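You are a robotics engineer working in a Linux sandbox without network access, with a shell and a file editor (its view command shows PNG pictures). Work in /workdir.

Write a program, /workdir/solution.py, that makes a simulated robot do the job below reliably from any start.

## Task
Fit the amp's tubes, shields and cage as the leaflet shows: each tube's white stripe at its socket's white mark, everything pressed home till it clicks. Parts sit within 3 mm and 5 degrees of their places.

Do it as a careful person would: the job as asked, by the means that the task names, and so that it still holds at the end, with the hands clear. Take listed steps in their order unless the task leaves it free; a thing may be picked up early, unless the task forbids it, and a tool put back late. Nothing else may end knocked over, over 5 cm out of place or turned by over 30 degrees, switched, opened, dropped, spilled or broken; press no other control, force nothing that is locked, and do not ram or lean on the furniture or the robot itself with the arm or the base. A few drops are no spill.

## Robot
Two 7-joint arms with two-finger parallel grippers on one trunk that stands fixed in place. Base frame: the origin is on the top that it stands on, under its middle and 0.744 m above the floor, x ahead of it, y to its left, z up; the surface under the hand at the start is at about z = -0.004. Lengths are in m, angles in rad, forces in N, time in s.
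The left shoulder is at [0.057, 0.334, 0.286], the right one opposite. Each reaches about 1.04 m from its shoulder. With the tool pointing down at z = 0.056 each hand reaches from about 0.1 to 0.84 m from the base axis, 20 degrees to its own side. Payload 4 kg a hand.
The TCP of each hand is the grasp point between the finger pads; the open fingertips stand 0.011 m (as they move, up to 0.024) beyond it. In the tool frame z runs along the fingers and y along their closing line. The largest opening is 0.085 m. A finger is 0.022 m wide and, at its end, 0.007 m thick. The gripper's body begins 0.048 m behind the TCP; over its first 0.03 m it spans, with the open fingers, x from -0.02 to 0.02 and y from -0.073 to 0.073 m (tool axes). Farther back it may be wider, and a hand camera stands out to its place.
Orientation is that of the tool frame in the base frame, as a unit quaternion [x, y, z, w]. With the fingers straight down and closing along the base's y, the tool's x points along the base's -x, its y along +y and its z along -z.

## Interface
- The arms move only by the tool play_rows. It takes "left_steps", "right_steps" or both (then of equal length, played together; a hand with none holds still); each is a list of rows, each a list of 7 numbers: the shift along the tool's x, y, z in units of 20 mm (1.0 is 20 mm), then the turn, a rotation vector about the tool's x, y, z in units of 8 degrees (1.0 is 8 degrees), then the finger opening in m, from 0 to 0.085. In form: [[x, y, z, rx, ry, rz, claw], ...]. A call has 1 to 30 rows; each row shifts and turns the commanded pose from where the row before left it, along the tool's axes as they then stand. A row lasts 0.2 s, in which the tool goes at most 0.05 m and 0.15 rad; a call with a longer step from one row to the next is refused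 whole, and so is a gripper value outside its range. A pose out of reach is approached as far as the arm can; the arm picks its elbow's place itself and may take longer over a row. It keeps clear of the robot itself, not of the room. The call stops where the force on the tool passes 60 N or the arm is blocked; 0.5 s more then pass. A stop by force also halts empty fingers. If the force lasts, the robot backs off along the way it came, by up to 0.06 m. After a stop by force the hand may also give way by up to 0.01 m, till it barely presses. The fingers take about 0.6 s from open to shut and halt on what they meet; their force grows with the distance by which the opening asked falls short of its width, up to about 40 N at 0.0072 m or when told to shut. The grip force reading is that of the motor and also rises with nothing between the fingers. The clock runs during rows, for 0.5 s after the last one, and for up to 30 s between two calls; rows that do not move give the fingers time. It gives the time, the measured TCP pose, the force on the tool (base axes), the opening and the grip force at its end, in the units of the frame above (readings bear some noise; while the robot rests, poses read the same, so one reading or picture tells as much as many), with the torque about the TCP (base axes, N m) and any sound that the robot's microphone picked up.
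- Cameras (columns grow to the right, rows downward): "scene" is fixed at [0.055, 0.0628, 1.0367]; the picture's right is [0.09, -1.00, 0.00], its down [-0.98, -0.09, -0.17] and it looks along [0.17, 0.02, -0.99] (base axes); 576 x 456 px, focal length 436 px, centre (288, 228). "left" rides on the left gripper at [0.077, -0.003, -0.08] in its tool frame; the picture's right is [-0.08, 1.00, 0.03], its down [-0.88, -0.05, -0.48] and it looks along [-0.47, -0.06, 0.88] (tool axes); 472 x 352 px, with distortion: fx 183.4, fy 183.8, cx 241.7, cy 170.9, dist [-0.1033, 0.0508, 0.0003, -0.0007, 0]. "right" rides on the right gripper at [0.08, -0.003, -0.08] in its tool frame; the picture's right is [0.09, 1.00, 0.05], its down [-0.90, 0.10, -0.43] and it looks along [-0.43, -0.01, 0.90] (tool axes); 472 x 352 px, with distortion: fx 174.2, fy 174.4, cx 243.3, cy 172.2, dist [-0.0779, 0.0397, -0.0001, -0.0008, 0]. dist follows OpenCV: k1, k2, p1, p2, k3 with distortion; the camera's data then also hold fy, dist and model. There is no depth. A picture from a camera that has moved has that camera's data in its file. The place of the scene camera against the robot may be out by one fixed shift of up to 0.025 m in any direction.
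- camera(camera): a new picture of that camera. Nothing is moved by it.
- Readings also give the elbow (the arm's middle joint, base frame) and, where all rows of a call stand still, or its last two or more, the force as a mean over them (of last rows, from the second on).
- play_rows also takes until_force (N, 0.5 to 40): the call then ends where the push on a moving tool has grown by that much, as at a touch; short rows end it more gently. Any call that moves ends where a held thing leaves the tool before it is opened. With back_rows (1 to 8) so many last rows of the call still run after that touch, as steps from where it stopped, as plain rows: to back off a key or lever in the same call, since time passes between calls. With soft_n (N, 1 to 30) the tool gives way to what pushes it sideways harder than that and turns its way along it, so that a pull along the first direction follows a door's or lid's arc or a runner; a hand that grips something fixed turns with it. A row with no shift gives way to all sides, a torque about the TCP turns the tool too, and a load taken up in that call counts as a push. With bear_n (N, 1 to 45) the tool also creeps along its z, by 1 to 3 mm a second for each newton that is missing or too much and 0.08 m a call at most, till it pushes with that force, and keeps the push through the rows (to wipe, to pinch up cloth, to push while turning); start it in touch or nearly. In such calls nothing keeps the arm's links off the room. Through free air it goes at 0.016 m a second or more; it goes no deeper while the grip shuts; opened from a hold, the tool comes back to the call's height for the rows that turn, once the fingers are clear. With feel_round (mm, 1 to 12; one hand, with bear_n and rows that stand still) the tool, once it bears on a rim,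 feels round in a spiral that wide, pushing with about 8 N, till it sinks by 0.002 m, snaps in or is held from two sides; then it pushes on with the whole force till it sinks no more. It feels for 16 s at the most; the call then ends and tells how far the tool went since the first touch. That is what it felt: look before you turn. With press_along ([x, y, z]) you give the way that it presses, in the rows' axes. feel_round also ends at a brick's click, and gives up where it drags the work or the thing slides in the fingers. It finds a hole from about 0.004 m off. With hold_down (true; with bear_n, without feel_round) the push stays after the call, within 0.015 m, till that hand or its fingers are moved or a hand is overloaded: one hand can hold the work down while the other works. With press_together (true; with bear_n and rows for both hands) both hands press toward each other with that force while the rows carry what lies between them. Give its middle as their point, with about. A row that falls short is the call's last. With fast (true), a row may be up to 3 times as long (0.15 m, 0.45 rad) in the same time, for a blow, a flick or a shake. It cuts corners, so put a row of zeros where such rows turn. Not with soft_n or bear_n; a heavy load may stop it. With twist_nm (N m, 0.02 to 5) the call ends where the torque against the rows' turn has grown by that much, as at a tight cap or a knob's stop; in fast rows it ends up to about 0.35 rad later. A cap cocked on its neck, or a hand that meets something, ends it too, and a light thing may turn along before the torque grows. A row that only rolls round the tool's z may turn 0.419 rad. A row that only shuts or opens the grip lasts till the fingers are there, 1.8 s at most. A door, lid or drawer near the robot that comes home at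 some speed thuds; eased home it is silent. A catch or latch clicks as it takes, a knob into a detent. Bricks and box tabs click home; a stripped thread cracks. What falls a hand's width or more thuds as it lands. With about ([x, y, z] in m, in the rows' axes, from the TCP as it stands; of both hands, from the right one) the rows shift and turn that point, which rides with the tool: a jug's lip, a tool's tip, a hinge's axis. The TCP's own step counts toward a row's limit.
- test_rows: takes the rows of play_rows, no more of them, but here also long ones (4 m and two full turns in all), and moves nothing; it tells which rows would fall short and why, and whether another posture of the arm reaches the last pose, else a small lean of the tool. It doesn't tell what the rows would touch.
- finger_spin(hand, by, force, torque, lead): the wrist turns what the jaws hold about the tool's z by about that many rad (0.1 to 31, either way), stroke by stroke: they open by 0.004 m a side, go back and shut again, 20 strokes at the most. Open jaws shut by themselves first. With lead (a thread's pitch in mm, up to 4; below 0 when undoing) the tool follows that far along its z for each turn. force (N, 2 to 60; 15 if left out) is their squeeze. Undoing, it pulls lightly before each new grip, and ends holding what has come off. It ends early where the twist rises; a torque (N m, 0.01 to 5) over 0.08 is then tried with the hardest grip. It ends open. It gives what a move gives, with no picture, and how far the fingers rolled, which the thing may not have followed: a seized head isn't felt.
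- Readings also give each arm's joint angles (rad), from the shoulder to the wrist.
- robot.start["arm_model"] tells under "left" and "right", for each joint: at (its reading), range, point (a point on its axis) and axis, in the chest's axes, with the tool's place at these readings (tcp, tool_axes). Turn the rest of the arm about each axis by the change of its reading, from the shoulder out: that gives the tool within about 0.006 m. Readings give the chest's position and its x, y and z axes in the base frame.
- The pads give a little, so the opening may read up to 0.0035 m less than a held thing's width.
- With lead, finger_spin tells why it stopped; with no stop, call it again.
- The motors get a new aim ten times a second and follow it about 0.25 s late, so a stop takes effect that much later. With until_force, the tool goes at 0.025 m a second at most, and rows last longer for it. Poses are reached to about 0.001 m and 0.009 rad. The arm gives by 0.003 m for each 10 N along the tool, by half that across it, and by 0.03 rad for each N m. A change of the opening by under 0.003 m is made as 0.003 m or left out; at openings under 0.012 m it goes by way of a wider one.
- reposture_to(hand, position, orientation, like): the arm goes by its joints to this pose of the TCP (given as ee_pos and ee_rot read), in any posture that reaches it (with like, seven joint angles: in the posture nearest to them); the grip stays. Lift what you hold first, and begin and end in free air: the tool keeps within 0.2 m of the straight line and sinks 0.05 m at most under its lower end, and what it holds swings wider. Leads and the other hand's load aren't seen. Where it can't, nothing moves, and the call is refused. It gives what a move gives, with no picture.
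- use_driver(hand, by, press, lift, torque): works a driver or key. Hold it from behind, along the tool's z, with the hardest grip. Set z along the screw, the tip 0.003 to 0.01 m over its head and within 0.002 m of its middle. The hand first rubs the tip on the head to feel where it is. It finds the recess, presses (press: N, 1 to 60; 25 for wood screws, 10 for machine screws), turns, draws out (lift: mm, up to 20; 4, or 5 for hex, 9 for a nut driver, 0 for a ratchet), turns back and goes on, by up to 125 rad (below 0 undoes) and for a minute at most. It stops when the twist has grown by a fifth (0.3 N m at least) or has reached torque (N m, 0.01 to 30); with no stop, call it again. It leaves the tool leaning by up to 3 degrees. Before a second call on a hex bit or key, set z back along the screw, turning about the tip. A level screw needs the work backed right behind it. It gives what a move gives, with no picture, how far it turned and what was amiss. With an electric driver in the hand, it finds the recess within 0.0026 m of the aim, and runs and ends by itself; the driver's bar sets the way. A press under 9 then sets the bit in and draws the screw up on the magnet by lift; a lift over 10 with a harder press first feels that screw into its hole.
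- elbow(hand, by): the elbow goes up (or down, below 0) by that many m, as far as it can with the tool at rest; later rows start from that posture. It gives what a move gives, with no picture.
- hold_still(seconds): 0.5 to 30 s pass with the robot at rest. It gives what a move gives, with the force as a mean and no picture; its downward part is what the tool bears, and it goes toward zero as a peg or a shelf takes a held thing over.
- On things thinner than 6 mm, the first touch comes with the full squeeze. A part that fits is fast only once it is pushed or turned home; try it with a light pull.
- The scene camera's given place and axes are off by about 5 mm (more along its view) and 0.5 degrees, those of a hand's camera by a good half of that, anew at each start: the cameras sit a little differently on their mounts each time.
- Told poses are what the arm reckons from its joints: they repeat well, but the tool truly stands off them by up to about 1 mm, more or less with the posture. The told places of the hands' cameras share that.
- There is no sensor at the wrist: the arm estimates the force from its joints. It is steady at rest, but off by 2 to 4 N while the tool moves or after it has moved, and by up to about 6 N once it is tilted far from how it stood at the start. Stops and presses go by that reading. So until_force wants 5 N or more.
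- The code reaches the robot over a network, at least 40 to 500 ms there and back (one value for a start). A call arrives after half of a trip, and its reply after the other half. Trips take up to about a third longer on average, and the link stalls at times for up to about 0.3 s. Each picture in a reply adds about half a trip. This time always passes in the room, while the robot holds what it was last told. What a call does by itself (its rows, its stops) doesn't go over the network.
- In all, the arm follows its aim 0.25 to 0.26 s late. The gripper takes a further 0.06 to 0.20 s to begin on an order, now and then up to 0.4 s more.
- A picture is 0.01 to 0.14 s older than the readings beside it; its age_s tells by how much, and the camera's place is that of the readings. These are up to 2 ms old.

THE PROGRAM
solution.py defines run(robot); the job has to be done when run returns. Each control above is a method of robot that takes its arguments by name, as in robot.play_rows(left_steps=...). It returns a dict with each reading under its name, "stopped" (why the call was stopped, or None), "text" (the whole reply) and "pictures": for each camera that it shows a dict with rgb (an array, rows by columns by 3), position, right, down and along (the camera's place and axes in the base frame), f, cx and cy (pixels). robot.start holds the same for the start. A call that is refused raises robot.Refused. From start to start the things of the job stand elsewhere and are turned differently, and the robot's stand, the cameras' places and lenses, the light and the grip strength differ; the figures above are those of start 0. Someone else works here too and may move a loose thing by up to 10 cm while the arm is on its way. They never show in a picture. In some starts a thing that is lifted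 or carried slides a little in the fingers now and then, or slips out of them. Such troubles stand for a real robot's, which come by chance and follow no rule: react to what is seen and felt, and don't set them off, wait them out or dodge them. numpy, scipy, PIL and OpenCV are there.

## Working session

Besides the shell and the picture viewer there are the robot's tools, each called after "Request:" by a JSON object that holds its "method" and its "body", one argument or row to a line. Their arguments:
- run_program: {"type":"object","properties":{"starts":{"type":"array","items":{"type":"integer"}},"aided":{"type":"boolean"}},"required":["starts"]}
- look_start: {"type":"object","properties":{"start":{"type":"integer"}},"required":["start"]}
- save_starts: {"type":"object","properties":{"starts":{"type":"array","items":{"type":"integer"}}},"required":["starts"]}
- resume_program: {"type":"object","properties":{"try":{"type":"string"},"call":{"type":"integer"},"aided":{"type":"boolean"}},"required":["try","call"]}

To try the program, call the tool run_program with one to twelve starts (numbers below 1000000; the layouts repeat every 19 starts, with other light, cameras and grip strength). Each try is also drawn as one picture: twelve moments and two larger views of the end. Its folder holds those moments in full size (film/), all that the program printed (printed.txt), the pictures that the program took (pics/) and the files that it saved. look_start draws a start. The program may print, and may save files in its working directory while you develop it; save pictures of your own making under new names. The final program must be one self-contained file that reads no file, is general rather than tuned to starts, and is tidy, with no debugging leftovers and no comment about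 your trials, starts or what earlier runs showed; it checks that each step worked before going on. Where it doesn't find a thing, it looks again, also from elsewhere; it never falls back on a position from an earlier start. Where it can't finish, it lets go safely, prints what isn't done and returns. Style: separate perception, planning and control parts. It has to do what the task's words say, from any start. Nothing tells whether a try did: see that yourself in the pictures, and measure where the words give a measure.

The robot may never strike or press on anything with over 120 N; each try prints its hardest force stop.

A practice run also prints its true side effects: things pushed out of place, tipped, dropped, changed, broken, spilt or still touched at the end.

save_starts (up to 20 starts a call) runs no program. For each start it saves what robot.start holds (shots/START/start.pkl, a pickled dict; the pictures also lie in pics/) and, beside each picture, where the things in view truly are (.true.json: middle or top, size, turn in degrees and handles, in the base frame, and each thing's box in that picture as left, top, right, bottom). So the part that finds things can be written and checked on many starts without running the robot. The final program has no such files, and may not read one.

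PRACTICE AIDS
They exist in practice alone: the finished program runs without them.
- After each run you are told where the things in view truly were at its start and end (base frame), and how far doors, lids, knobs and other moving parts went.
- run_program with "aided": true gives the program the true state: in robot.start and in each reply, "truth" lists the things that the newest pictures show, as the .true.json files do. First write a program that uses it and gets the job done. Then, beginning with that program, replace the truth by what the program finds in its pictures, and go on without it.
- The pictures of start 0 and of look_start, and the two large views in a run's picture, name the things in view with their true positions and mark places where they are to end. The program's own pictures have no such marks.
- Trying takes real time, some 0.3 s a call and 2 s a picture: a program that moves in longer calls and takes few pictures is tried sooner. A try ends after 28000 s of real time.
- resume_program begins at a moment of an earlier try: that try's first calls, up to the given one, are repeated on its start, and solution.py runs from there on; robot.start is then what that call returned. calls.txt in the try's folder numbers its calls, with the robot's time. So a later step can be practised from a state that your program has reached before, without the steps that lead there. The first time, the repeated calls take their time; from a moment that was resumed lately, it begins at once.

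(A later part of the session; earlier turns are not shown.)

```bash
cd /workdir && cat src/f_bench.py src/s_scout.py
```

```text
# ======================================================================================
# Perception: what lies on the bench
# ======================================================================================

GLIMPSED, FOUND = 0.11, 0.16


class Map:
    """A plan of part of the bench at one height, each spot taken from the views most above it.

    It holds each spot's colour, and how busy the pictures are there.
    """

    STEP = 0.002

    def __init__(self, views, centre, reach, solids):
        self.sheet = sheet_at(pose(centre), reach, self.STEP)
        total = np.zeros(self.sheet.shape, np.float32)
        weight, rises = np.zeros((2, *self.sheet.shape[:2]), np.float32)
        for view in views:
            steep = unit(view.eye - self.sheet)[..., 2]
            near = steep > 0.7
            tone, seen = view.plan_view(self.sheet[near], solids)
            share = seen * steep[near] ** 12 / (view.eye[2] - centre[2]) ** 4
            light = np.full(near.shape, np.nan)
            light[near] = np.where(seen, np.log(tone.mean(-1) + 0.15), np.nan)
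            rises[near] += np.nan_to_num(np.hypot(*np.gradient(light))[near]) * share
            total[near] += tone * share[:, None]
            weight[near] += share
        self.seen = weight > 0
        self.tone = np.where(self.seen[..., None], total / np.maximum(weight, 1e-9)[..., None], np.float32(1))
        self.busy = rises / np.maximum(weight, 1e-9)

    def outside(self, solids, margin):
        free = self.seen.copy()
        for solid in solids:
            free[free] = solid.distance(self.sheet[free]) > margin
        return free

    @staticmethod
    def vivid(tone):
        logs = np.log(tone + 0.15)
        return logs + 1.5 * (logs - logs.mean(-1, keepdims=True))

    def matches(self, patches, scale, angles, free, count):
        """The places and headings at which the plan correlates best with a sketch made of patches."""
        logs = self.vivid(self.tone) * free[..., None]
        powers = np.dstack([free, logs.mean(-1), (logs ** 2).mean(-1)]).astype(np.float32)
        local = sheet_at(pose(), scale * np.hypot(max(np.abs(patches[0][:2])), patches[0][2]) + 0.002, self.STEP)
        scores = []
        for angle in angles:
            along, across, _ = np.moveaxis(local @ turn(EZ * angle) / scale, -1, 0)
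            sketch, window = np.full(local.shape, patches[0][3]), None
            for start, end, half, tone in patches:
                inside = np.minimum(np.minimum(along - start, end - along), half - np.abs(across))
                cover = ramp(inside, -self.STEP, self.STEP)
                window = np.float32(cover / cover.sum()) if window is None else window
                sketch += cover[..., None] * (tone - sketch)
            sketch = self.vivid(sketch)
            sketch -= (sketch.mean(-1) * window).sum()
            share, mean, square = np.moveaxis(correlate(powers, window), -1, 0)
            mean /= np.maximum(share, 0.1)
            product = sum(correlate(logs[..., i], sketch[..., i] * window) for i in range(3)) / 3
            product -= mean * correlate(powers[..., 0], sketch.mean(-1) * window)
            variance = np.maximum(square - share * mean ** 2, 0) + 0.01
            scores.append(product / np.sqrt(variance * ((sketch ** 2).mean(-1) * window).sum()) * (share > 0.55))
        turned = np.argmax(scores, axis=0)
        cells = peaks(np.max(scores, axis=0), 5, 0.25)[:count]
        DEBUG["ncc"] = np.max(scores, axis=0)[tuple(cells.T)]  # DEV
        return [(self.sheet[tuple(cell)], angles[turned[tuple(cell)]]) for cell in cells]


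def sketch_of(kind):
    """How a lying part looks from above: patches (from, to, half width, tone) about its anchor."""
    top, side = kind.length, max(kind.radius, kind.half_width)
    if kind.is_tube:
        base = np.array(kind.base_tone)
        patches = [(-0.005, top + 0.008, side + 0.007, 0.8), (0, PINS, 0.003, base), (PINS, BASE_TOP, side, base),
                   (*LABEL, side - 0.003, base + 0.1), (PINS, BASE_TOP, 0.005, base + 0.55),
                   (BASE_TOP, top, kind.top_radius, 0.58), (BASE_TOP, 0.041, 0.005, 0.85)]
    elif kind is SHIELD:
        patches = [(-0.012, top + 0.012, side + 0.008, 0.85), (0, top, side, 1.0), (0, top, 0.009, 2.0)]
    else:
        patches = [(-0.03, top + 0.03, side + 0.03, 0.85), (-0.005, top + 0.005, side + 0.005, 0.4)]
    return [(start - kind.anchor, end - kind.anchor, half, tone) for start, end, half, tone in patches]


SHIELD_TOP_SKETCH = [(-0.026, 0.026, 0.026, 0.9), (-0.015, 0.015, 0.015, 1.6), (-0.006, 0.006, 0.006, 0.4)]
HOLDER_SKETCH = [(-0.135, 0.135, 0.045, 0.85), (-0.12, 0.12, 0.03, 0.4), (-0.119, 0.119, 0.0245, (1.35, 1.0, 0.7))]
HOLDER_SKETCH += [(x - 0.009, x + 0.009, 0.009, 0.4) for x, _, _ in HOLDER_HOLES]


def find_clutter(plan, bench_height, known):
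    """Boxes round whatever stands out from the bench top and is none of the known solids."""
    free = plan.outside(known, 0.003)
    logs = np.log(plan.tone + 0.15)
    filled = np.where(free[..., None], logs, blur(logs * free[..., None], 12) / (blur(free, 12)[..., None] + 1e-6))
    ground = cv2.medianBlur(np.uint8(np.clip(filled * 80 + 140, 0, 255)), 45) / 80 - 1.75
    odd = filled - ground
    level = odd.mean(-1)
    glint = cv2.dilate(np.uint8((blur(level, 1) - blur(level, 3) > 0.17) & plan.outside(known, 0.008)), disc(5))
    mask = np.uint8(((np.ptp(odd, axis=-1) > 0.2) | (level > 0.3) | (glint > 0)) & free)
    mask = ndimage.binary_fill_holes(cv2.morphologyEx(mask, cv2.MORPH_CLOSE, disc(2))) & free
    labels, count = ndimage.label(cv2.morphologyEx(np.uint8(mask), cv2.MORPH_OPEN, disc(3)))
    solids = []
    for label in range(1, count + 1):
        centre, size, angle = cv2.minAreaRect(np.float32(plan.sheet[labels == label][:, :2]))
        is_small = max(size) < 0.036
        half = np.full(2, 0.013) if is_small else np.array(size) / 2 + 0.001
        solids.append(block(pose((*centre, bench_height)) @ spin(np.radians(angle)),
                            (*-half, 0), (*half, 0.017 if is_small else 0.032), is_small))
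    return solids


def find_leaflet(views, amp):
    """The leaflet that leans behind the amp, as a solid."""
    def outline(_):
        corners = PAGE_WIDTH / 2 * np.outer([1, -1, -1, 1, 1], EY) + PAGE_HEIGHT * np.outer([0, 0, 1, 1, 0], EZ)
        return np.vstack([straight(a, b, 0.025) for a, b in zip(corners, corners[1:])])

    def fit(frame, rounds):
        foot = frame[:3, 3]
        grow = 0.06 * (pose(-foot) - np.diag([0, 0, 0, 1]))
        return fit_outline(outline, frame, on_bench(foot, 0.022, 0.09) + [grow, slide(EZ * 0.008)],
                           views, amp.solids()[:2], rounds)

    views = nearest_views(views, amp.point([0.2, 0, 0.12]), (), 6)
    guesses = [amp.frame @ pose((0.12 * amp.scale + x, y, 0)) @ spin(angle) @ pose(axes=turn(EY * PAGE_LEAN))
               for x, y, angle in grid((0.025, 0.065), np.arange(-0.16, 0.17, 0.04), (-0.16, 0, 0.16))]
    fits = sorted((fit(guess, (1.0,)) for guess in guesses), key=lambda f: -f[1])
    frame, support = max((fit(frame, (0.6, 0.3, 0.1)) for frame, _ in fits[:4]), key=lambda f: f[1])
    size = np.linalg.norm(frame[:3, 0])
    DEBUG["leaflet"] = support  # DEV
    if support < 0.3:
        return None
    return block(pose(frame[:3, 3], frame[:3, :3] / size), (-0.002, -size * PAGE_WIDTH / 2 - 0.002, 0),
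                 (0.16, size * PAGE_WIDTH / 2 + 0.002, size * PAGE_HEIGHT + 0.005))


def find_holder(plan, views, amp, solids):
    """The pose of the wooden tube holder, or None."""
    fits = []
    for place, angle in plan.matches(HOLDER_SKETCH, amp.scale, angles_to(180, 6), plan.seen, 6):
        guess = pose((*place[:2], amp.bench)) @ spin(angle)
        fits.append(fit_holder(guess, nearest_views(views, place, solids, 6), amp, solids, 0.02))
    frame, support = max(fits, key=lambda fit: fit[1], default=(None, 0))
    DEBUG["holder"] = DEBUG["ncc"][0], support  # DEV
    return frame if support > 0.3 else None


def fit_holder(frame, views, amp, solids, way):
    return fit_outline(lambda eye: box_outline(eye, *amp.scale * HOLDER), frame,
                       on_bench(frame[:3, 3], way, 5 * way), views, solids, (1.0, 0.4, 0.15))


@dataclass
class Bench:
    """All that is known to stand and lie about, and the parts that a close look did not bear out."""
    amp: Amp
    leaflet: Solid
    holder: np.ndarray = None
    loose: list = field(default_factory=list)
    seated: list = field(default_factory=list)
    clutter: list = field(default_factory=list)
    mistaken: list = field(default_factory=list)

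    def screens(self, without=None):
        """The solids that hide things from the cameras."""
        parts = [part.solid() for part in self.loose + self.seated if part is not without]
        return self.amp.solids()[:2] + [self.leaflet] + trunk_solids() + self.holder_solids()[:1] + parts

    def holder_solids(self):
        boxes = () if self.holder is None else (HOLDER, HOLDER_PAD)
        return [block(self.holder, *self.amp.scale * box) for box in boxes]

    def solids(self, without=None):
        parts = [part.solid() for part in self.loose + self.seated if part is not without]
        return self.amp.solids() + [self.leaflet] + trunk_solids() + self.holder_solids() + parts + self.clutter

    def in_holder(self, part):
        return self.holder is not None and part.is_standing and self.holder_solids()[0].distance(part.frame[:3, 3]) < 0

    def move_holder(self, matrix):
        for part in filter(self.in_holder, self.loose):
            part.frame = matrix @ part.frame
        self.holder = matrix @ self.holder

    def with_holder_moved(self, matrix):
        bench = replace(self, loose=[copy(part) for part in self.loose])
        bench.move_holder(matrix)
        return bench

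    def next_seat(self):
        """The part of the next step as it is to sit."""
        kind, place = STEPS[len(self.seated)]
        return Part(kind, self.amp.scale, pose(self.amp.point(place), self.amp.frame[:3, :3]))

    def wanted(self):
        return [kind for kind, _ in STEPS[len(self.seated):]]

    def headroom(self, part):
        """How far a part has to rise to be clear of its neighbours and of what it covers."""
        return max((covered.length + 0.03 for covered in self.covered_by(part)), default=0.07)

    def covered_by(self, cover):
        return [part for part in self.seated if part is not cover and cover.solid().distance(part.middle) < 0]

    def amp_outline(self, eye):
        """The edges of the chassis, of the empty sockets and of the uncovered seated parts."""
        amp = self.amp
        pieces = [box_outline(eye, *amp.scale * CHASSIS, 0.025)]
        socket = amp.scale * np.array([PLATE[1, 2], SOCKET_TOP, SOCKET_RADIUS])
        for foot in amp.scale * np.outer(SOCKET_Y[len(self.seated):], EY):
            pieces.append(foot + drum_outline(eye - foot, *socket, rims=(False, True)))
        covered = [part for cover in self.seated if not cover.kind.is_tube for part in self.covered_by(cover)]
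        for part in self.seated:
            if part not in covered:
                local = inverse(amp.frame) @ part.frame
                pieces.append(carry(local, part_outline(part, carry(inverse(local), eye))))
        return np.vstack(pieces)

    def fit_amp(self, views, way, solids=(), change=np.zeros(5)):
        guess = self.amp.nudged(change).frame
        freedoms = on_bench(guess[:3, 3], way, 6 * way)
        return fit_outline(self.amp_outline, guess, freedoms, views, solids, (1.0, 0.4, 0.15))

    def follow_amp(self, views):
        """Moves the amp with its parts to where the views show it, if it has shifted. Tells if they show it."""
        frame, support = self.fit_amp(views, 0.01)
        if support < FOUND:
            shifts = np.linspace(-0.09, 0.09, 7)
            frame, support = max((self.fit_amp(views, 0.017, change=change)
                                  for change in grid(shifts, shifts, [0], (-0.2, 0, 0.2), [0])), key=lambda fit: fit[1])
        motion, ends = frame @ inverse(self.amp.frame), np.array([self.amp.socket(0), self.amp.socket(3)])
        DEBUG["amp"] = support, np.linalg.norm(carry(motion, ends) - ends, axis=1).max()  # DEV
        if support > FOUND and np.linalg.norm(carry(motion, ends) - ends, axis=1).max() > 0.0018:
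            self.amp.frame = frame
            for part in self.seated:
                part.frame = motion @ part.frame
        return support > FOUND

    def has_room(self, part, slack):
        """Whether the part's axis keeps off the known solids."""
        axis = carry(part.frame, np.outer(np.linspace(0.25, 0.75, 4), EZ * part.length))
        return min(solid.distance(axis).min() for solid in self.screens()) > part.radius - slack

    def guesses(self, kind, plan, high_plan):
        """Groups of poses worth trying wherever the plans hint at a part, and how far off they may be."""
        amp, free = self.amp, plan.outside(self.screens() + self.holder_solids(), 0.002)
        angles = angles_to(360 if kind.is_tube else 180, 15)
        for place, angle in plan.matches(sketch_of(kind), amp.scale, angles, free, 3 if kind is CAGE else 12):
            poses = lying_poses(kind, amp, place)
            if kind is CAGE:
                yield poses + standing_poses(kind, amp, place), 0.022
            elif kind is SHIELD:
                yield [part for part in poses if abs(part.axis @ heading(angle)) > 0.9], 0.009
            else:
                yield [part for part in poses if self.has_room(part, 0.009)], 0.004
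        if kind.is_tube:
            for cell in peaks(blur(plan.busy * free, 3.5), 5, 0)[:10]:
                poses = staggered(lying_poses(kind, amp, plan.sheet[tuple(cell)]), -0.001)
                yield [part for part in poses if self.has_room(part, 0.012)], 0.007
        if kind is SHIELD:
            for place, _ in high_plan.matches(SHIELD_TOP_SKETCH, amp.scale, [0.0], high_plan.seen, 10):
                yield standing_poses(kind, amp, place), 0.006

    def guesses_on_amp(self, views):
        """The same for the part of the next step, if that has fallen onto the chassis or onto its seat."""
        seat = self.next_seat()
        plans = [self.plan(views, CHASSIS[1, 2] + height) for height in (0.016, SHIELD.length)]
        for plan in plans:
            plan.seen &= self.amp.is_under(plan.sheet)
        yield from self.guesses(seat.kind, *plans)
        yield [seat.moved(pose(EZ * rise)) for rise in (0.003, 0.007, 0.011)], 0.006

    def fits(self, groups, views):
        screens = self.screens()
        for poses, way in groups:
            seeing = poses and nearest_views(views, poses[0].point(EZ * poses[0].kind.anchor), screens, 5)
            if len(seeing) > 1:
                yield best_fit(poses, seeing, screens, way)

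    def admit(self, fits, wanted):
        """Takes the best of the fits for loose parts, and strikes them off the wanted list."""
        def rank(part):
            errors = sum(known.kind is part.kind and known.solid().distance(part.middle) < 0 for known in self.mistaken)
            return -part.score * 0.5 ** errors

        for part in sorted(fits, key=rank):
            DEBUG["found"].append(part)  # DEV
            is_on_seat = np.linalg.norm(part.middle - self.next_seat().middle) < 0.015
            has_room = self.has_room(part, 0.008) or part.kind.is_tube and self.in_holder(part) or is_on_seat
            is_new = all(known.solid().distance(part.middle) > 0.005 for known in self.loose)
            if part.score > GLIMPSED and part.kind in wanted and has_room and is_new:
                wanted.remove(part.kind)
                self.loose.append(part)

    def plan(self, views, height):
        return Map(views, (0.33, 0, self.amp.bench + height * self.amp.scale), (0.39, 0.54), self.screens())

    def locate_holder(self, views):
        self.holder = None
        self.holder = find_holder(self.plan(views, 0.02), views, self.amp, self.screens())

    def survey(self, views, also_on_amp):
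        """Finds the wanted parts and whatever else lies about."""
        wanted, self.loose, self.clutter = self.wanted(), [], []
        DEBUG["found"] = []  # DEV
        holes = [] if self.holder is None else [self.holder @ pose(hole) for hole in self.amp.scale * HOLDER_HOLES]
        in_holes = list(self.fits([([Part(kind, self.amp.scale, hole)], 0.004)
                                   for hole in holes for kind in set(wanted) if kind.is_tube], views))
        self.admit([tube for tube in in_holes if tube.score > FOUND], wanted)
        plan, high_plan = self.plan(views, 0.016), self.plan(views, SHIELD.length)
        for kind in (CAGE, RECTIFIER, PREAMP, POWER, SHIELD):
            if kind in wanted:
                faint = [tube for tube in in_holes if tube.kind is kind]
                groups = list(self.guesses(kind, plan, high_plan))
                if also_on_amp and kind is self.next_seat().kind:
                    groups += self.guesses_on_amp(views)
                self.admit([*faint, *self.fits(groups, views)], wanted)
        DEBUG["plan"] = plan  # DEV
        self.clutter = find_clutter(self.plan(views, 0.015), self.amp.bench, self.solids())

    def refit_near(self, part, views):
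        """Fits the holder and the loose parts next to a part anew, from its close views."""
        if self.holder is not None and self.holder_solids()[0].distance(part.middle) < 0.07:
            screens = self.amp.solids() + [loose.solid() for loose in self.loose]
            frame, support = fit_holder(self.holder, views, self.amp, screens, 0.006)
            self.holder = frame if support > 0.3 else self.holder
        for near in self.loose:
            if near is not part and near.solid().distance(part.middle) < 0.07:
                found = best_fit([near], views, self.screens(near), 0.005)
                near.frame = found.frame if found.score > FOUND else near.frame
# ======================================================================================
# Control: looking about
# ======================================================================================

# Where along the row of sockets to look, from which azimuth and elevation, and the camera's rolls.
CALIBRATION_VIEWS = [(0.03, 115, 48, range(0, 360, 30)), (0.06, 180, 62, range(0, 360, 30)),
                     (-0.06, 180, 62, range(0, 360, 30)), (0.02, 180, 80, (0, 15, -15)),
                     (0, 180, 85, (90, 75, 105)), (-0.02, 180, 80, (180, 165, 195))]


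def overhead(distance):
    """Camera offsets: straight above if the arm gets there, else leaning."""
    return [distance * EZ, (distance + 0.04) * EZ] + [
        distance * bearing(azimuth, np.radians(elevation)) / np.sin(np.radians(elevation))
        for elevation in (70, 50) for azimuth in angles_to(360, 90)]


def aslant(distance, azimuth, elevation):
    """Camera offsets near a bearing, which is given in degrees."""
    return [(distance + more) * bearing(np.radians(azimuth + aside), np.radians(elevation + higher))
            for more, higher in ((0, 0), (0.03, 12)) for aside in (0, 25, -25)]


def azimuth_of(way):
    return np.degrees(np.arctan2(way[1], way[0]))


def hands_for(point):
    """Both hands, the nearer first."""
    return HANDS if point[1] > 0 else HANDS[::-1]


class Scout:
    """Takes the hands about the bench, and keeps what their cameras have found."""

    def __init__(self, body):
        self.body, self.bench = body, None
        self.is_surveyed = self.is_amp_in_doubt = self.has_part_fallen = False

    def solids(self, without=None, headroom=0.04):
        return unknown_room() if self.bench is None else room(self.bench, headroom) + self.bench.solids(without)

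    def travel(self, hand, tool, posture):
        self.body.travel(hand, tool, posture, self.solids())

    def aim_camera(self, hand, target, offsets, headroom=0.04, rolls=range(0, 360, 30), partner_balls=None):
        """Points a hand's camera at a target from one of the offsets. Tells if the hand got to any."""
        solids = self.solids(headroom=headroom)
        mover = self.body.mover(hand, solids, partner_balls)
        for tool, posture in mover.viewpoints(np.asarray(target, float), offsets, rolls)[:3]:
            with suppress(NoWay):
                self.body.travel(hand, tool, posture, solids)
                return True
        return False

    def look(self, hand, *aim):
        """A list with the picture from an aimed camera, empty if it can't be aimed so."""
        return [self.body.picture(hand)] if self.aim_camera(hand, *aim) else []

    def park(self, hand, tries=4):
        """Takes a hand up and to its side; where it finds no way there, it first edges into the open."""
        body, place = self.body, np.array([0.38, 0.4 if hand == "left" else -0.4, 0.36])
        if np.linalg.norm(body.tool(hand)[:3, 3] - place) < 0.01:
            return
        mover = body.mover(hand, self.solids())
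        tools = [pose(place, DOWN) @ spin(angle) for angle in angles_to(360, 90)]
        for (posture, _), tool in sorted(((reachable(mover, [tool]), tool) for tool in tools), key=lambda o: o[0][1]):
            if posture is not None:
                with suppress(NoWay):
                    return self.travel(hand, tool, posture)
        way_out = pose(body.mover(hand, self.solids()).way_out())
        note("wayout", hand=hand, way=way_out[:3, 3], q=body.posture(hand))  # DEV
        if not tries or body.glide(hand, way_out @ body.aims[hand], 0.005, until_force=12):
            raise NoWay(f"the {hand} arm can't get out of the way")
        self.park(hand, tries - 1)

    def find_amp(self):
        """Finds the amp and the leaflet, and calibrates the hand cameras on the sockets."""
        self.bench, views, amp = None, [], None
        for hand in HANDS:
            self.park(hand)
        for hand, y in (("left", 0.0), ("left", 0.15), ("right", -0.15), ("right", 0.0)):
            self.park(other(hand))
            views += self.look(hand, (0.4, y, 0.05) + self.body.variation(0.03), aslant(0.42, 180, 75))
            if views and (amp := spot_amp(views[-1])) is not None:
                break
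        else:
            raise Setback("the amp is not in sight")
        for hand, side in zip(HANDS, (1, -1)):
            self.park(other(hand))
            for y, azimuth in ((0.05, 180), (0.22, 170)):
                target = amp.point([0.2, side * y, 0.1]) + self.body.variation(0.03)
                views += self.look(hand, target, aslant(0.42, side * azimuth, 55))
        if (leaflet := find_leaflet(views, amp)) is None:
            raise Setback("the leaflet is not in sight")
        self.bench, close = Bench(amp, leaflet), []
        for hand, side in (("right", -1), ("left", 1)):
            self.park(other(hand))
            for y, azimuth, elevation, rolls in CALIBRATION_VIEWS:
                offsets = [distance * bearing(np.radians(side * azimuth), np.radians(elevation))
                           for distance in (0.17, 0.195, 0.22)]
                close += self.look(hand, amp.point([0, side * y, SOCKET_TOP]), offsets, 0.105, rolls)
        if (amp := calibrate(close, amp, self.body.mounts)) is None:
            raise Setback("the sockets are not seen well enough")
        self.bench = Bench(amp, find_leaflet(views, amp) or leaflet)
        note("amp", amp=amp, leaflet=self.bench.leaflet, views=views + close, mounts=self.body.mounts, support=DEBUG["leaflet"])  # DEV

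    def survey(self):
        """Looks over the whole bench for the wanted parts, and again from other places if one is missing."""
        bench, wanted, views = self.bench, self.bench.wanted(), []
        for shift in (0.0, 0.065):
            places = grid(np.arange(0.13, 0.6, 0.13) - shift, np.arange(-0.35, 0.43, 0.14) - shift, [bench.amp.bench])
            places += EY * bench.amp.frame[1, 3] / 2 + self.body.variation(0.03)
            places = [place for place in places if bench.leaflet.distance(place + 0.05 * EZ) > 0]
            for hand in HANDS:
                self.park(other(hand))
                for place in sorted((p for p in places if hands_for(p)[0] == hand), key=lambda p: abs(p[1])):
                    views += self.look(hand, place, overhead(0.26), 0.115)
            bench.locate_holder(views)
            if bench.holder is not None and wanted[0].is_tube:
                views += self.look_at_holder()
            bench.survey(views, self.has_part_fallen)
            note("survey", bench=bench, views=views, wanted=wanted, found=[(p.kind.name, round(p.score, 2), p.middle) for p in bench.loose])  # DEV
            if sum(part.score > FOUND for part in bench.loose) == len(wanted):
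                break
        self.is_surveyed = True

    def look_at_holder(self):
        holder, views = self.bench.holder, []
        hand = hands_for(holder[:3, 3])[0]
        self.park(other(hand))
        for azimuth, x in ((90, 0.05), (90, -0.05), (-90, 0)):
            offsets = aslant(0.25, azimuth_of(holder[:3, 0]) + azimuth, 48)
            views += self.look(hand, carry(holder, [x, 0, 0.05]), offsets, 0.115)
        return views

    def examine(self, part):
        """Fits a loose part anew from close by, and finds which end is its top."""
        bench, views = self.bench, []
        distance = 0.21 if part.kind is CAGE else 0.17
        azimuths = azimuth_of(part.axis) + np.array((0, 180, 90) if part.kind is SHIELD else (45, 165, 285))
        for hand in hands_for(part.middle):
            self.park(other(hand))
            for offsets in [overhead(distance)] + [aslant(distance, azimuth, 52) for azimuth in azimuths]:
                views += self.look(hand, part.middle + self.body.variation(0.015), offsets)
            if len(views) > 2:
                break
        found = refine(part, views, bench.screens(part))
        note("examine", part=part, found=found, views=views, screens=bench.screens(part), score=found.score, shift=found.middle - part.middle, ends=None if part.kind.is_tube else DEBUG.get("ends"))  # DEV
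        rivals = [refine(Part(kind, part.scale, part.frame), views, bench.screens(part)).score
                  for kind in TUBES if part.kind.is_tube and kind is not part.kind]
        if found.score < max(rivals + [FOUND]):
            bench.mistaken.append(part)
            raise Setback(f"the {part.kind.name} is not where it was expected")
        part.frame, part.score = found.frame, found.score
        bench.refit_near(part, views)

    def confirm(self, part, hand):
        """A last look before a hand closes in, since someone may have moved the part."""
        views = [self.body.picture(hand)]
        seen = fit_part(part, [slide(0.002 * way) for way in (EX, EY)], views)
        note("confirm", part=part, found=seen, views=views, score=seen.score, like=likeness(seen, views), shift=seen.middle - part.middle)  # DEV
        if seen.score + 0.25 * np.sqrt(likeness(seen, views)) < 0.3:
            raise Setback(f"the {part.kind.name} has moved")

    def look_at_load(self, hand, part, partner_balls):
        """Views of the part in the other hand, from two places on this hand's side."""
        distance, views = {CAGE: 0.23, SHIELD: 0.19}.get(part.kind, 0.18), []
        for azimuths in ((60, 70, 80), (120, 110, 100)):
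            offsets = [(distance + more) * bearing(*np.radians([azimuth if hand == "left" else -azimuth, elevation]))
                       for azimuth, more, elevation in grid(azimuths, (0, 0.04), (35, 20))]
            if self.aim_camera(hand, part.point(EZ * part.kind.anchor), offsets, partner_balls=partner_balls):
                views.append(self.body.picture(hand))
        return views

    def look_at_seat(self, hand, seat):
        """Views of a seat from the amp's front and from above. They also show if the amp has shifted."""
        bench, views = self.bench, []
        target = seat.point(EZ * 0.03) + self.body.variation(0.02)
        for aside in (-30, 30):
            offsets = aslant(0.24 if seat.kind is CAGE else 0.18, azimuth_of(-bench.amp.frame[:3, 0]) + aside, 48)
            views += self.look(hand, target, offsets)
        views += self.look(hand, bench.amp.point([0, 0, SOCKET_TOP]), overhead(0.25))
        if not bench.follow_amp(views):
            raise Setback("the amp is not where it was")
        self.is_amp_in_doubt = False
        return views
```

```bash
cd /workdir && cat src/e_parts.py src/g_held.py
```

```text
# ======================================================================================
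# Perception: the parts
# ======================================================================================

PLAIN_BASE = (-45, -20, 20, 45), (0.0155, 0.027, 0.03)
HOLDER_GLOW = np.array([1.15, 0.88, 0.58])


def ramp(value, zero, one):
    return np.clip((value - zero) / (one - zero), 0, 1)


def hues(tone, floor=0.02):
    """Red over green and green over blue, as logarithms."""
    logs = np.log(tone + floor)
    return logs[..., 0] - logs[..., 1], logs[..., 1] - logs[..., 2]


def greyness(tone):
    return ramp(np.hypot(*hues(tone, 0.4)), 0.28, 0.14)


def colour_match(kind, tone):
    """From 0 to 1: how well colours suit a tube's base, a shield or the cage."""
    level, (red, yellow) = tone.mean(-1), hues(tone)
    if kind is PREAMP:
        return (ramp(red, 0.15, 0.32) * ramp(red, 0.95, 0.7) * ramp(yellow, 0, 0.15)
                * ramp(level, 2.0, 1.5) * ramp(level, 0.25, 0.45))
    if kind is RECTIFIER:
        return ramp(red, 0.55, 0.8) * ramp(tone[..., 0], 0.3, 0.5)
    if kind is SHIELD:
        return greyness(tone) * ramp(level, 0.25, 0.45)
    return greyness(tone) * (ramp(level, 0.85, 0.5) if kind is POWER else ramp(level, 0.7, 0.4))


def part_outline(part, eye):
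    kind, scale = part.kind, part.scale
    if kind is CAGE:
        return box_outline(eye, *part.corners)
    if kind is SHIELD:
        return drum_outline(eye, 0, part.length, part.radius)
    from_above = unit(eye)[2] > 0.5
    return scale * np.vstack([
        drum_outline(eye / scale, 0.002, PINS - 0.002, 0.0037, rims=(False, False))[:2 * (unit(eye)[2] < 0.3)],
        drum_outline(eye / scale, PINS, BASE_TOP, kind.radius, lids=(True, False)),
        drum_outline(eye / scale, BASE_TOP + 0.003, kind.length - 0.012, kind.top_radius,
                     rims=(False, from_above), lids=(False, False)),
        dome_outline(eye / scale, kind.length - 0.01, kind.length + 0.0005, kind.top_radius)[:99 * part.is_standing]])


def fit_part(part, freedoms, views, solids=(), rounds=(1.0, 0.25)):
    frame, support = fit_outline(partial(part_outline, part), part.frame, freedoms, views, solids, rounds)
    return replace(part, frame=frame, score=support)


def near_side(part, view, radius, angles, heights):
    """Points on a cylinder round the part's axis, at angles from the side that faces the camera."""
    eye = carry(inverse(part.frame), view.eye)
    places = grid(np.arctan2(eye[1], eye[0]) + np.radians(angles), heights)
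    return part.point(radius * heading(places[:, 0]) + places[:, 1:] * EZ)


def sheen(shield, view, solids):
    """How much the light changes round a shield; flat things show none. None if it isn't seen."""
    points = near_side(shield, view, SHIELD.radius, range(-40, 41, 10), np.linspace(0.012, 0.065, 6)).reshape(9, 6, 3)
    seen = view.sees(points, solids).all(0)
    if seen.sum() < 3:
        return None
    light = np.median(sample(view.tone, view.project(points[:, seen])).mean(-1), axis=1)
    return ramp(np.median(np.abs(np.diff(np.log(light + 0.1)))), 0.005, 0.09)


def lettering(tube, view, solids):
    """How much a tube's label stands out from its base. None if it isn't seen."""
    label = view.colours(near_side(tube, view, tube.kind.radius, range(-50, 51, 10), (0.02, 0.022)), solids)
    plain = view.colours(near_side(tube, view, tube.kind.radius, *PLAIN_BASE), solids)
    if len(label) <= 8 or len(plain) <= 4:
        return None
    return ramp(np.percentile(label[:, 2], 70) / np.median(plain[:, 2]), 0.9, 1.5)


def likeness(part, views, solids=()):
    """From 0 to 1: how well the colours seen at the part's place suit it."""
    kind, body, dimness, marks = part.kind, [[0.0]], [[1.0]], []
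    is_lying = abs(part.axis[2]) < 0.5
    light = HOLDER_GLOW if kind is POWER and part.is_standing else 1
    for view in views:
        if kind is CAGE:
            points = part.point(grid([0], np.linspace(-0.05, 0.05, 7), np.linspace(0.005, 0.1, 7)))
        elif abs(unit(view.eye - part.middle) @ part.axis) > 0.94:
            continue
        elif kind is SHIELD:
            points = near_side(part, view, kind.radius, (-62, 62), np.linspace(0.01, 0.067, 6))
            around = view.colours(near_side(part, view, 0.034, (-90, 90), np.linspace(-0.02, 0.1, 8)), solids)
            if len(around):
                dimness.append(ramp(view.colours(points, solids).mean(-1) / np.median(around), 1.6, 1.15) ** 2)
        else:
            points = near_side(part, view, kind.radius, *PLAIN_BASE)
            inner = near_side(part, view, 0.004, (-50, 0, 50), np.linspace(0.045, kind.length - 0.008, 5))
            tone = view.colours(inner, solids)
            dimness.append(greyness(tone) * ramp(tone.mean(-1), 1.15, 0.8) ** is_lying)
        body.append(colour_match(kind, view.colours(points, solids) / light))
        if is_lying and kind is not CAGE:
            marks.append((lettering if kind.is_tube else sheen)(part, view, solids))
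    marked = np.median([mark for mark in marks if mark is not None] or [0.4 if marks else 1.0])
    return float(np.concatenate(body).mean() * np.concatenate(dimness).mean() * marked)


def top_evidence(part, views, solids=()):
    """Above zero if a part's top is where its frame has it, below if at its other end.

    A tube's glass holds two pale discs. A shield has a small dark hole in its lid and a wide one at its foot.
    The cage's plain cross bar lies nearer to its top.
    """
    def pale_discs(trial, view, _):
        ridges = 0.0
        for height in (LOWER_DISC, trial.kind.length - UPPER_DISC_FROM_TOP):
            rim = near_side(trial, view, trial.kind.top_radius - 0.002, range(-50, 51, 10),
                            height + np.linspace(-0.004, 0.004, 17))
            if view.sees(rim, solids).all():
                red = np.log(view.colours(rim)[:, 0] + 0.15).reshape(-1, 17)
                ridges += ramp(np.median(red[:, 4:-4] - np.maximum(red[:, :-8], red[:, 8:]), axis=0).max(), 0, 0.12)
        return ridges

    def lid_contrast(trial, view, eye):
        middles = grid(np.arange(-5, 6) * 0.001, np.arange(-2, 3) * 0.001, [SHIELD.length]) @ axes_from(EZ, eye).T
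        rings = trial.point([middles[:, None] + radius * heading(angles_to(360, 15))
                             for radius in (0.0045, 0.009, 0.013, 0.0175)])
        if unit(eye - EZ * trial.length)[2] > 0.25 and view.sees(rings[1], solids).all():
            light = np.log(sample(view.tone, view.project(rings)).mean(-1) + 0.08)
            hole, mouth = np.percentile(light[1::2] - light[::2], 35, axis=-1).max(-1)
            return hole - 0.4 * max(mouth, 0)

    def bar_plainness(trial, view, eye):
        bar = trial.point(grid([np.sign(eye[0]) * CAGE.radius], np.linspace(-0.05, 0.05, 100),
                               CAGE_BAR + np.linspace(-0.0012, 0.0012, 5)))
        if abs(unit(eye - EZ * trial.length / 2)[0]) > 0.45 and view.sees(bar, solids).all():
            along = np.log(view.colours(bar).reshape(100, -1).mean(1))
            return np.log(0.04 / (np.std(along - ndimage.gaussian_filter1d(along, 5)) + 0.005))

    def evidence(trial):
        cue = {SHIELD: lid_contrast, CAGE: bar_plainness}.get(part.kind, pale_discs)
        found = [cue(trial, view, carry(inverse(trial.frame), view.eye)) for view in views]
        return np.mean([value for value in found if value is not None] or [0.0])

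    DEBUG["ends"] = evidence(part), evidence(part.flipped())  # DEV
    return evidence(part) - evidence(part.flipped())


def resting(kind, amp, place, axes):
    """A part with the given axes that rests with its anchor over a place."""
    part = Part(kind, amp.scale, pose(axes=axes))
    height = np.abs(axes[2]) @ np.diff(part.corners, axis=0)[0] / 2
    return part.moved(pose(np.append(place[:2], amp.floor(place) + height) - part.point(EZ * kind.anchor)))


def lying_poses(kind, amp, place):
    sides = (EZ,) if kind is not CAGE else (EZ, None)
    return [resting(kind, amp, place, axes_from(axis, np.cross(axis, EZ) if side is None else side))
            for axis in heading(angles_to(360 if kind.is_tube else 180, 20)) for side in sides]


def staggered(parts, first):
    """Each part at three places along its axis."""
    return [part.moved(pose(way * part.axis)) for way in first + 0.005 * np.arange(3) for part in parts]


def standing_poses(kind, amp, place):
    return [resting(kind, amp, place, turn(EZ * angle))
            for angle in angles_to(180 if kind is CAGE else 1, 20)]


def nearest_views(views, point, solids, count):
    solids = [solid for solid in solids if solid.distance(point) > 0]
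    seeing = [view for view in views if view.sees(point[None], solids)[0]]
    return sorted(seeing, key=lambda view: np.linalg.norm(view.eye - point) / view.focal[0])[:count]


def best_fit(guesses, views, solids, way):
    """The guess that fits edges and colours best, once each has settled on the bench."""
    def settle(part, share):
        is_lying = abs(part.axis[2]) < 0.5
        freedoms = on_bench(part.point(EZ * part.kind.anchor), way, 0.2)
        if is_lying and part.kind.is_tube:
            freedoms[:2] = slide(0.0025 * part.axis), slide(way * np.cross(part.axis, EZ))
        part = fit_part(part, freedoms[:2 + (is_lying or part.kind is CAGE)], views, solids, (share,))
        return replace(part, score=part.score * np.sqrt(likeness(part, views, solids)))

    if guesses[0].kind.is_tube and max(likeness(part, views, solids) for part in guesses[::3]) < 0.05:
        return replace(guesses[0], score=0.0)
    return settle(max((settle(part, 1.0) for part in guesses), key=lambda part: part.score), 0.4)


def refine(part, views, solids):
    """A loose part fitted to close views with all its freedoms, and turned the right way round."""
    def settle(trial):
        freedoms = [slide(0.002 * way) for way in (EX, EY, EZ)]
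        if is_lying:
            freedoms += [pivot(anchor, 0.05 * trial.frame[:3, i]) for i in range(3 if kind is CAGE else 2)]
        trial = fit_part(trial, freedoms, views, solids)
        return replace(trial, score=trial.score * np.sqrt(likeness(trial, views, solids)))

    kind, anchor, is_lying = part.kind, part.point(EZ * part.kind.anchor), abs(part.axis[2]) < 0.9
    guesses = [part]
    if is_lying or kind is CAGE:
        angles = angles_to(360, 20) if kind.is_tube else angles_to(180, 15)
        guesses = [part.moved(expm(pivot(anchor, EZ * angle))) for angle in angles]
        guesses = staggered(guesses, -0.005) if kind.is_tube else guesses
    part = settle(best_fit(guesses, views, solids, 0.006 if kind.is_tube else 0.012))
    is_right = kind.is_tube and not is_lying or top_evidence(part, views, solids) >= 0
    return part if is_right else settle(part.flipped())
# ======================================================================================
# Perception: parts in a hand, and the tubes' stripes
# ======================================================================================

PADS = EZ * 0.014
SEEN_HELD = 0.26


def between_pads(way):
    """The freedoms of a thing that slides and swings between the pads."""
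    return [slide(EX * way), slide(EZ * way), pivot(PADS, EY * 0.16)]


def fit_held(part, views):
    """A held part fitted to views, all in the tool frame."""
    freedoms = between_pads(0.008) + [slide(EY * 0.0015), pivot(PADS, EX * 0.04)]
    if part.kind is CAGE or abs(part.axis[2]) < 0.9:
        freedoms.append(pivot(PADS, EZ * 0.04))
    return fit_part(part, freedoms, views, (), (1.0, 0.4, 0.15))


def find_held(part, views):
    """The same for a part that may have swung round between the pads by any angle."""
    def fresh():
        return [copy(view) for view in views]

    near = fit_held(part, fresh())
    DEBUG["held"] = near.score, 0  # DEV
    if near.score < 0.42:
        guesses = [part.moved(pose(EZ * out) @ expm(pivot(PADS, EY * angle)))
                   for angle in angles_to(360, 12) for out in (0, 0.008)]
        swung = sorted((fit_part(guess, between_pads(0.012), fresh(), (), (1.0, 0.5)) for guess in guesses),
                       key=lambda guess: -guess.score)
        far = max((fit_held(guess, fresh()) for guess in swung[:5]), key=lambda guess: guess.score)
        DEBUG["held"] = near.score, far.score  # DEV
        part = far if far.score > max(near.score, 0.31) + 0.12 else part
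    return fit_held(part, views)


def slid_by(part, before, after):
    """How far a part held by its top has slid out between two views of that hand's own camera.

    The light on it changes as the hand turns, so only the directions of its edges are compared.
    """
    def edge_directions(view, reach):
        sheet = sheet_at(pose(carry(part.frame, EZ * (part.length - 0.022)), axes_from(EX, EZ)),
                         (reach, 0.8 * part.radius), step)
        along, across = np.gradient(np.log(blur(sample(view.tone, before.project(sheet)).mean(-1), 1.2) + 0.1))
        rise = along + 1j * across
        doubled = rise ** 2 / (np.abs(rise) ** 2 + 0.02 ** 2)
        return np.float32(np.dstack([doubled.real, doubled.imag]))

    step, most = 0.0004, 0.012
    match = cv2.matchTemplate(edge_directions(after, 0.036 + most), edge_directions(before, 0.036), cv2.TM_CCORR_NORMED)
    DEBUG["slid"] = match.ravel()  # DEV
    return step * match.argmax() - most


def steadied(part, view):
    """A view of a held part, moved along with the part if that had slid elsewhere at the time."""
    view = copy(view)
    view.drift = 0.0
    stayed = fit_part(part, [slide(0.0005 * way) for way in (EX, EY)], [view])
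    slid = fit_part(part, between_pads(0.006) + [slide(EY * 0.0005)], [view], (), (1.0, 0.4, 0.15))
    if slid.score > stayed.score + 0.1:
        view.told = part.frame @ inverse(slid.frame) @ view.told
    return view


def centred(tube, view):
    """The tube, shifted across a view so that it lies midway between the flanks of its base."""
    across = unit(np.cross(EZ, carry(inverse(tube.frame), view.eye)))
    shifts = np.arange(-30, 31) * 0.0001
    flanks = []
    for side in (-1, 1):
        places = grid(np.linspace(PINS + 0.0025, BASE_TOP - 0.0025, 9), side * (tube.kind.radius + 0.0003) + shifts)
        tone = sample(view.tone, view.project(tube.point(places @ [EZ, across]))).reshape(9, -1, 3)
        rise = np.median(np.linalg.norm(ndimage.gaussian_filter1d(tone, 3, axis=1, order=1), axis=-1), axis=0)
        peak = np.argmax(rise * np.exp(-0.5 * (shifts / 0.0018) ** 2))
        mass = (np.maximum(rise - 0.4 * rise[peak], 0) + 1e-9) * (np.abs(shifts - shifts[peak]) < 0.0012)
        flanks.append(np.average(shifts, weights=mass))
    DEBUG["flanks"] = flanks  # DEV
    trust = 1 / (1 + ((flanks[1] - flanks[0]) / 0.0016) ** 4)
    return replace(tube, frame=tube.frame @ pose(tube.scale * trust * np.mean(flanks) * across))


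def stripe_middle(white, near, radius):
    """The degree midway between the stripe's edges in a profile round a base, and how well their distance suits."""
    rise, edges = ndimage.gaussian_filter1d(white, 2, order=1, mode="wrap"), []
    for side in (-1, 1):
        degrees = near + 9 * side + np.arange(-8, 9)
        steepness = -side * rise[degrees % 360]
        peak = 1 + steepness[1:-1].argmax()
        edges.append(degrees[peak] + summit(*steepness[peak - 1:peak + 2]))
    return np.mean(edges), 1 / (1 + ((np.radians(edges[1] - edges[0]) * radius - STRIPE_WIDTH) / 0.0007) ** 4)


def stripe_angle(tube, views, solids=()):
    """The angle about the tube's axis from its -x to the white stripe; None if it isn't seen.

    A highlight on the base looks like the stripe but moves with the viewpoint, so each spot counts
    with the lesser of what its two best views show.
    """
    angles, radius = angles_to(360, 1), tube.kind.radius + 0.001
    places = grid(angles, (0.0145, 0.016, 0.026, 0.0275, 0.029, 0.0305))
    local = (radius * heading(places[:, 0]) + places[:, 1:] * EZ).reshape(360, -1, 3)
    facing, whites = [], []
    for view in views:
        points = centred(tube, view).point(local)
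        whites.append(np.median(sample(view.tone, view.project(points)).min(-1), axis=1))
        toward = unit(carry(inverse(tube.frame), view.eye) * [1, 1, 0])
        facing.append(np.where(view.sees(points, solids).all(1), heading(angles) @ toward, 0))
    level = np.log(ndimage.uniform_filter1d(whites, 7, mode="wrap") + 0.1)
    ridges = ndimage.uniform_filter1d(level, 9, mode="wrap") - np.maximum(np.roll(level, 17, 1), np.roll(level, -17, 1))
    order = np.argsort(facing, axis=0)[-2:]
    facing, ridges = (np.take_along_axis(np.array(values), order, 0) for values in (facing, ridges))
    evidence = np.where(facing.min(0) > 0.35, ridges.min(0), 0)
    peak = evidence.argmax()
    DEBUG["stripe"] = evidence[peak], np.roll(evidence, -peak)[20:-20].max()  # DEV
    if evidence[peak] < 0.15:
        return None
    middles, trust = np.array([stripe_middle(whites[k], peak, radius) for k in order[:, peak]]).T
    DEBUG["stripes"] = middles - 180, facing[:, peak], trust, order[:, peak]  # DEV
    return np.radians(np.average(middles, weights=trust * facing[:, peak] ** 6) - 180)


def off_flats(tube):
    """The angle about a held tube's axis from the nearest flats of its glass to the pads.

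    The glass is faceted, with an edge under the stripe. Gripped near edges, it may roll onto flats at any time.
    """
    return np.arctan2(tube.frame[1, 1], tube.frame[1, 0]) % FACET - FACET / 2
```

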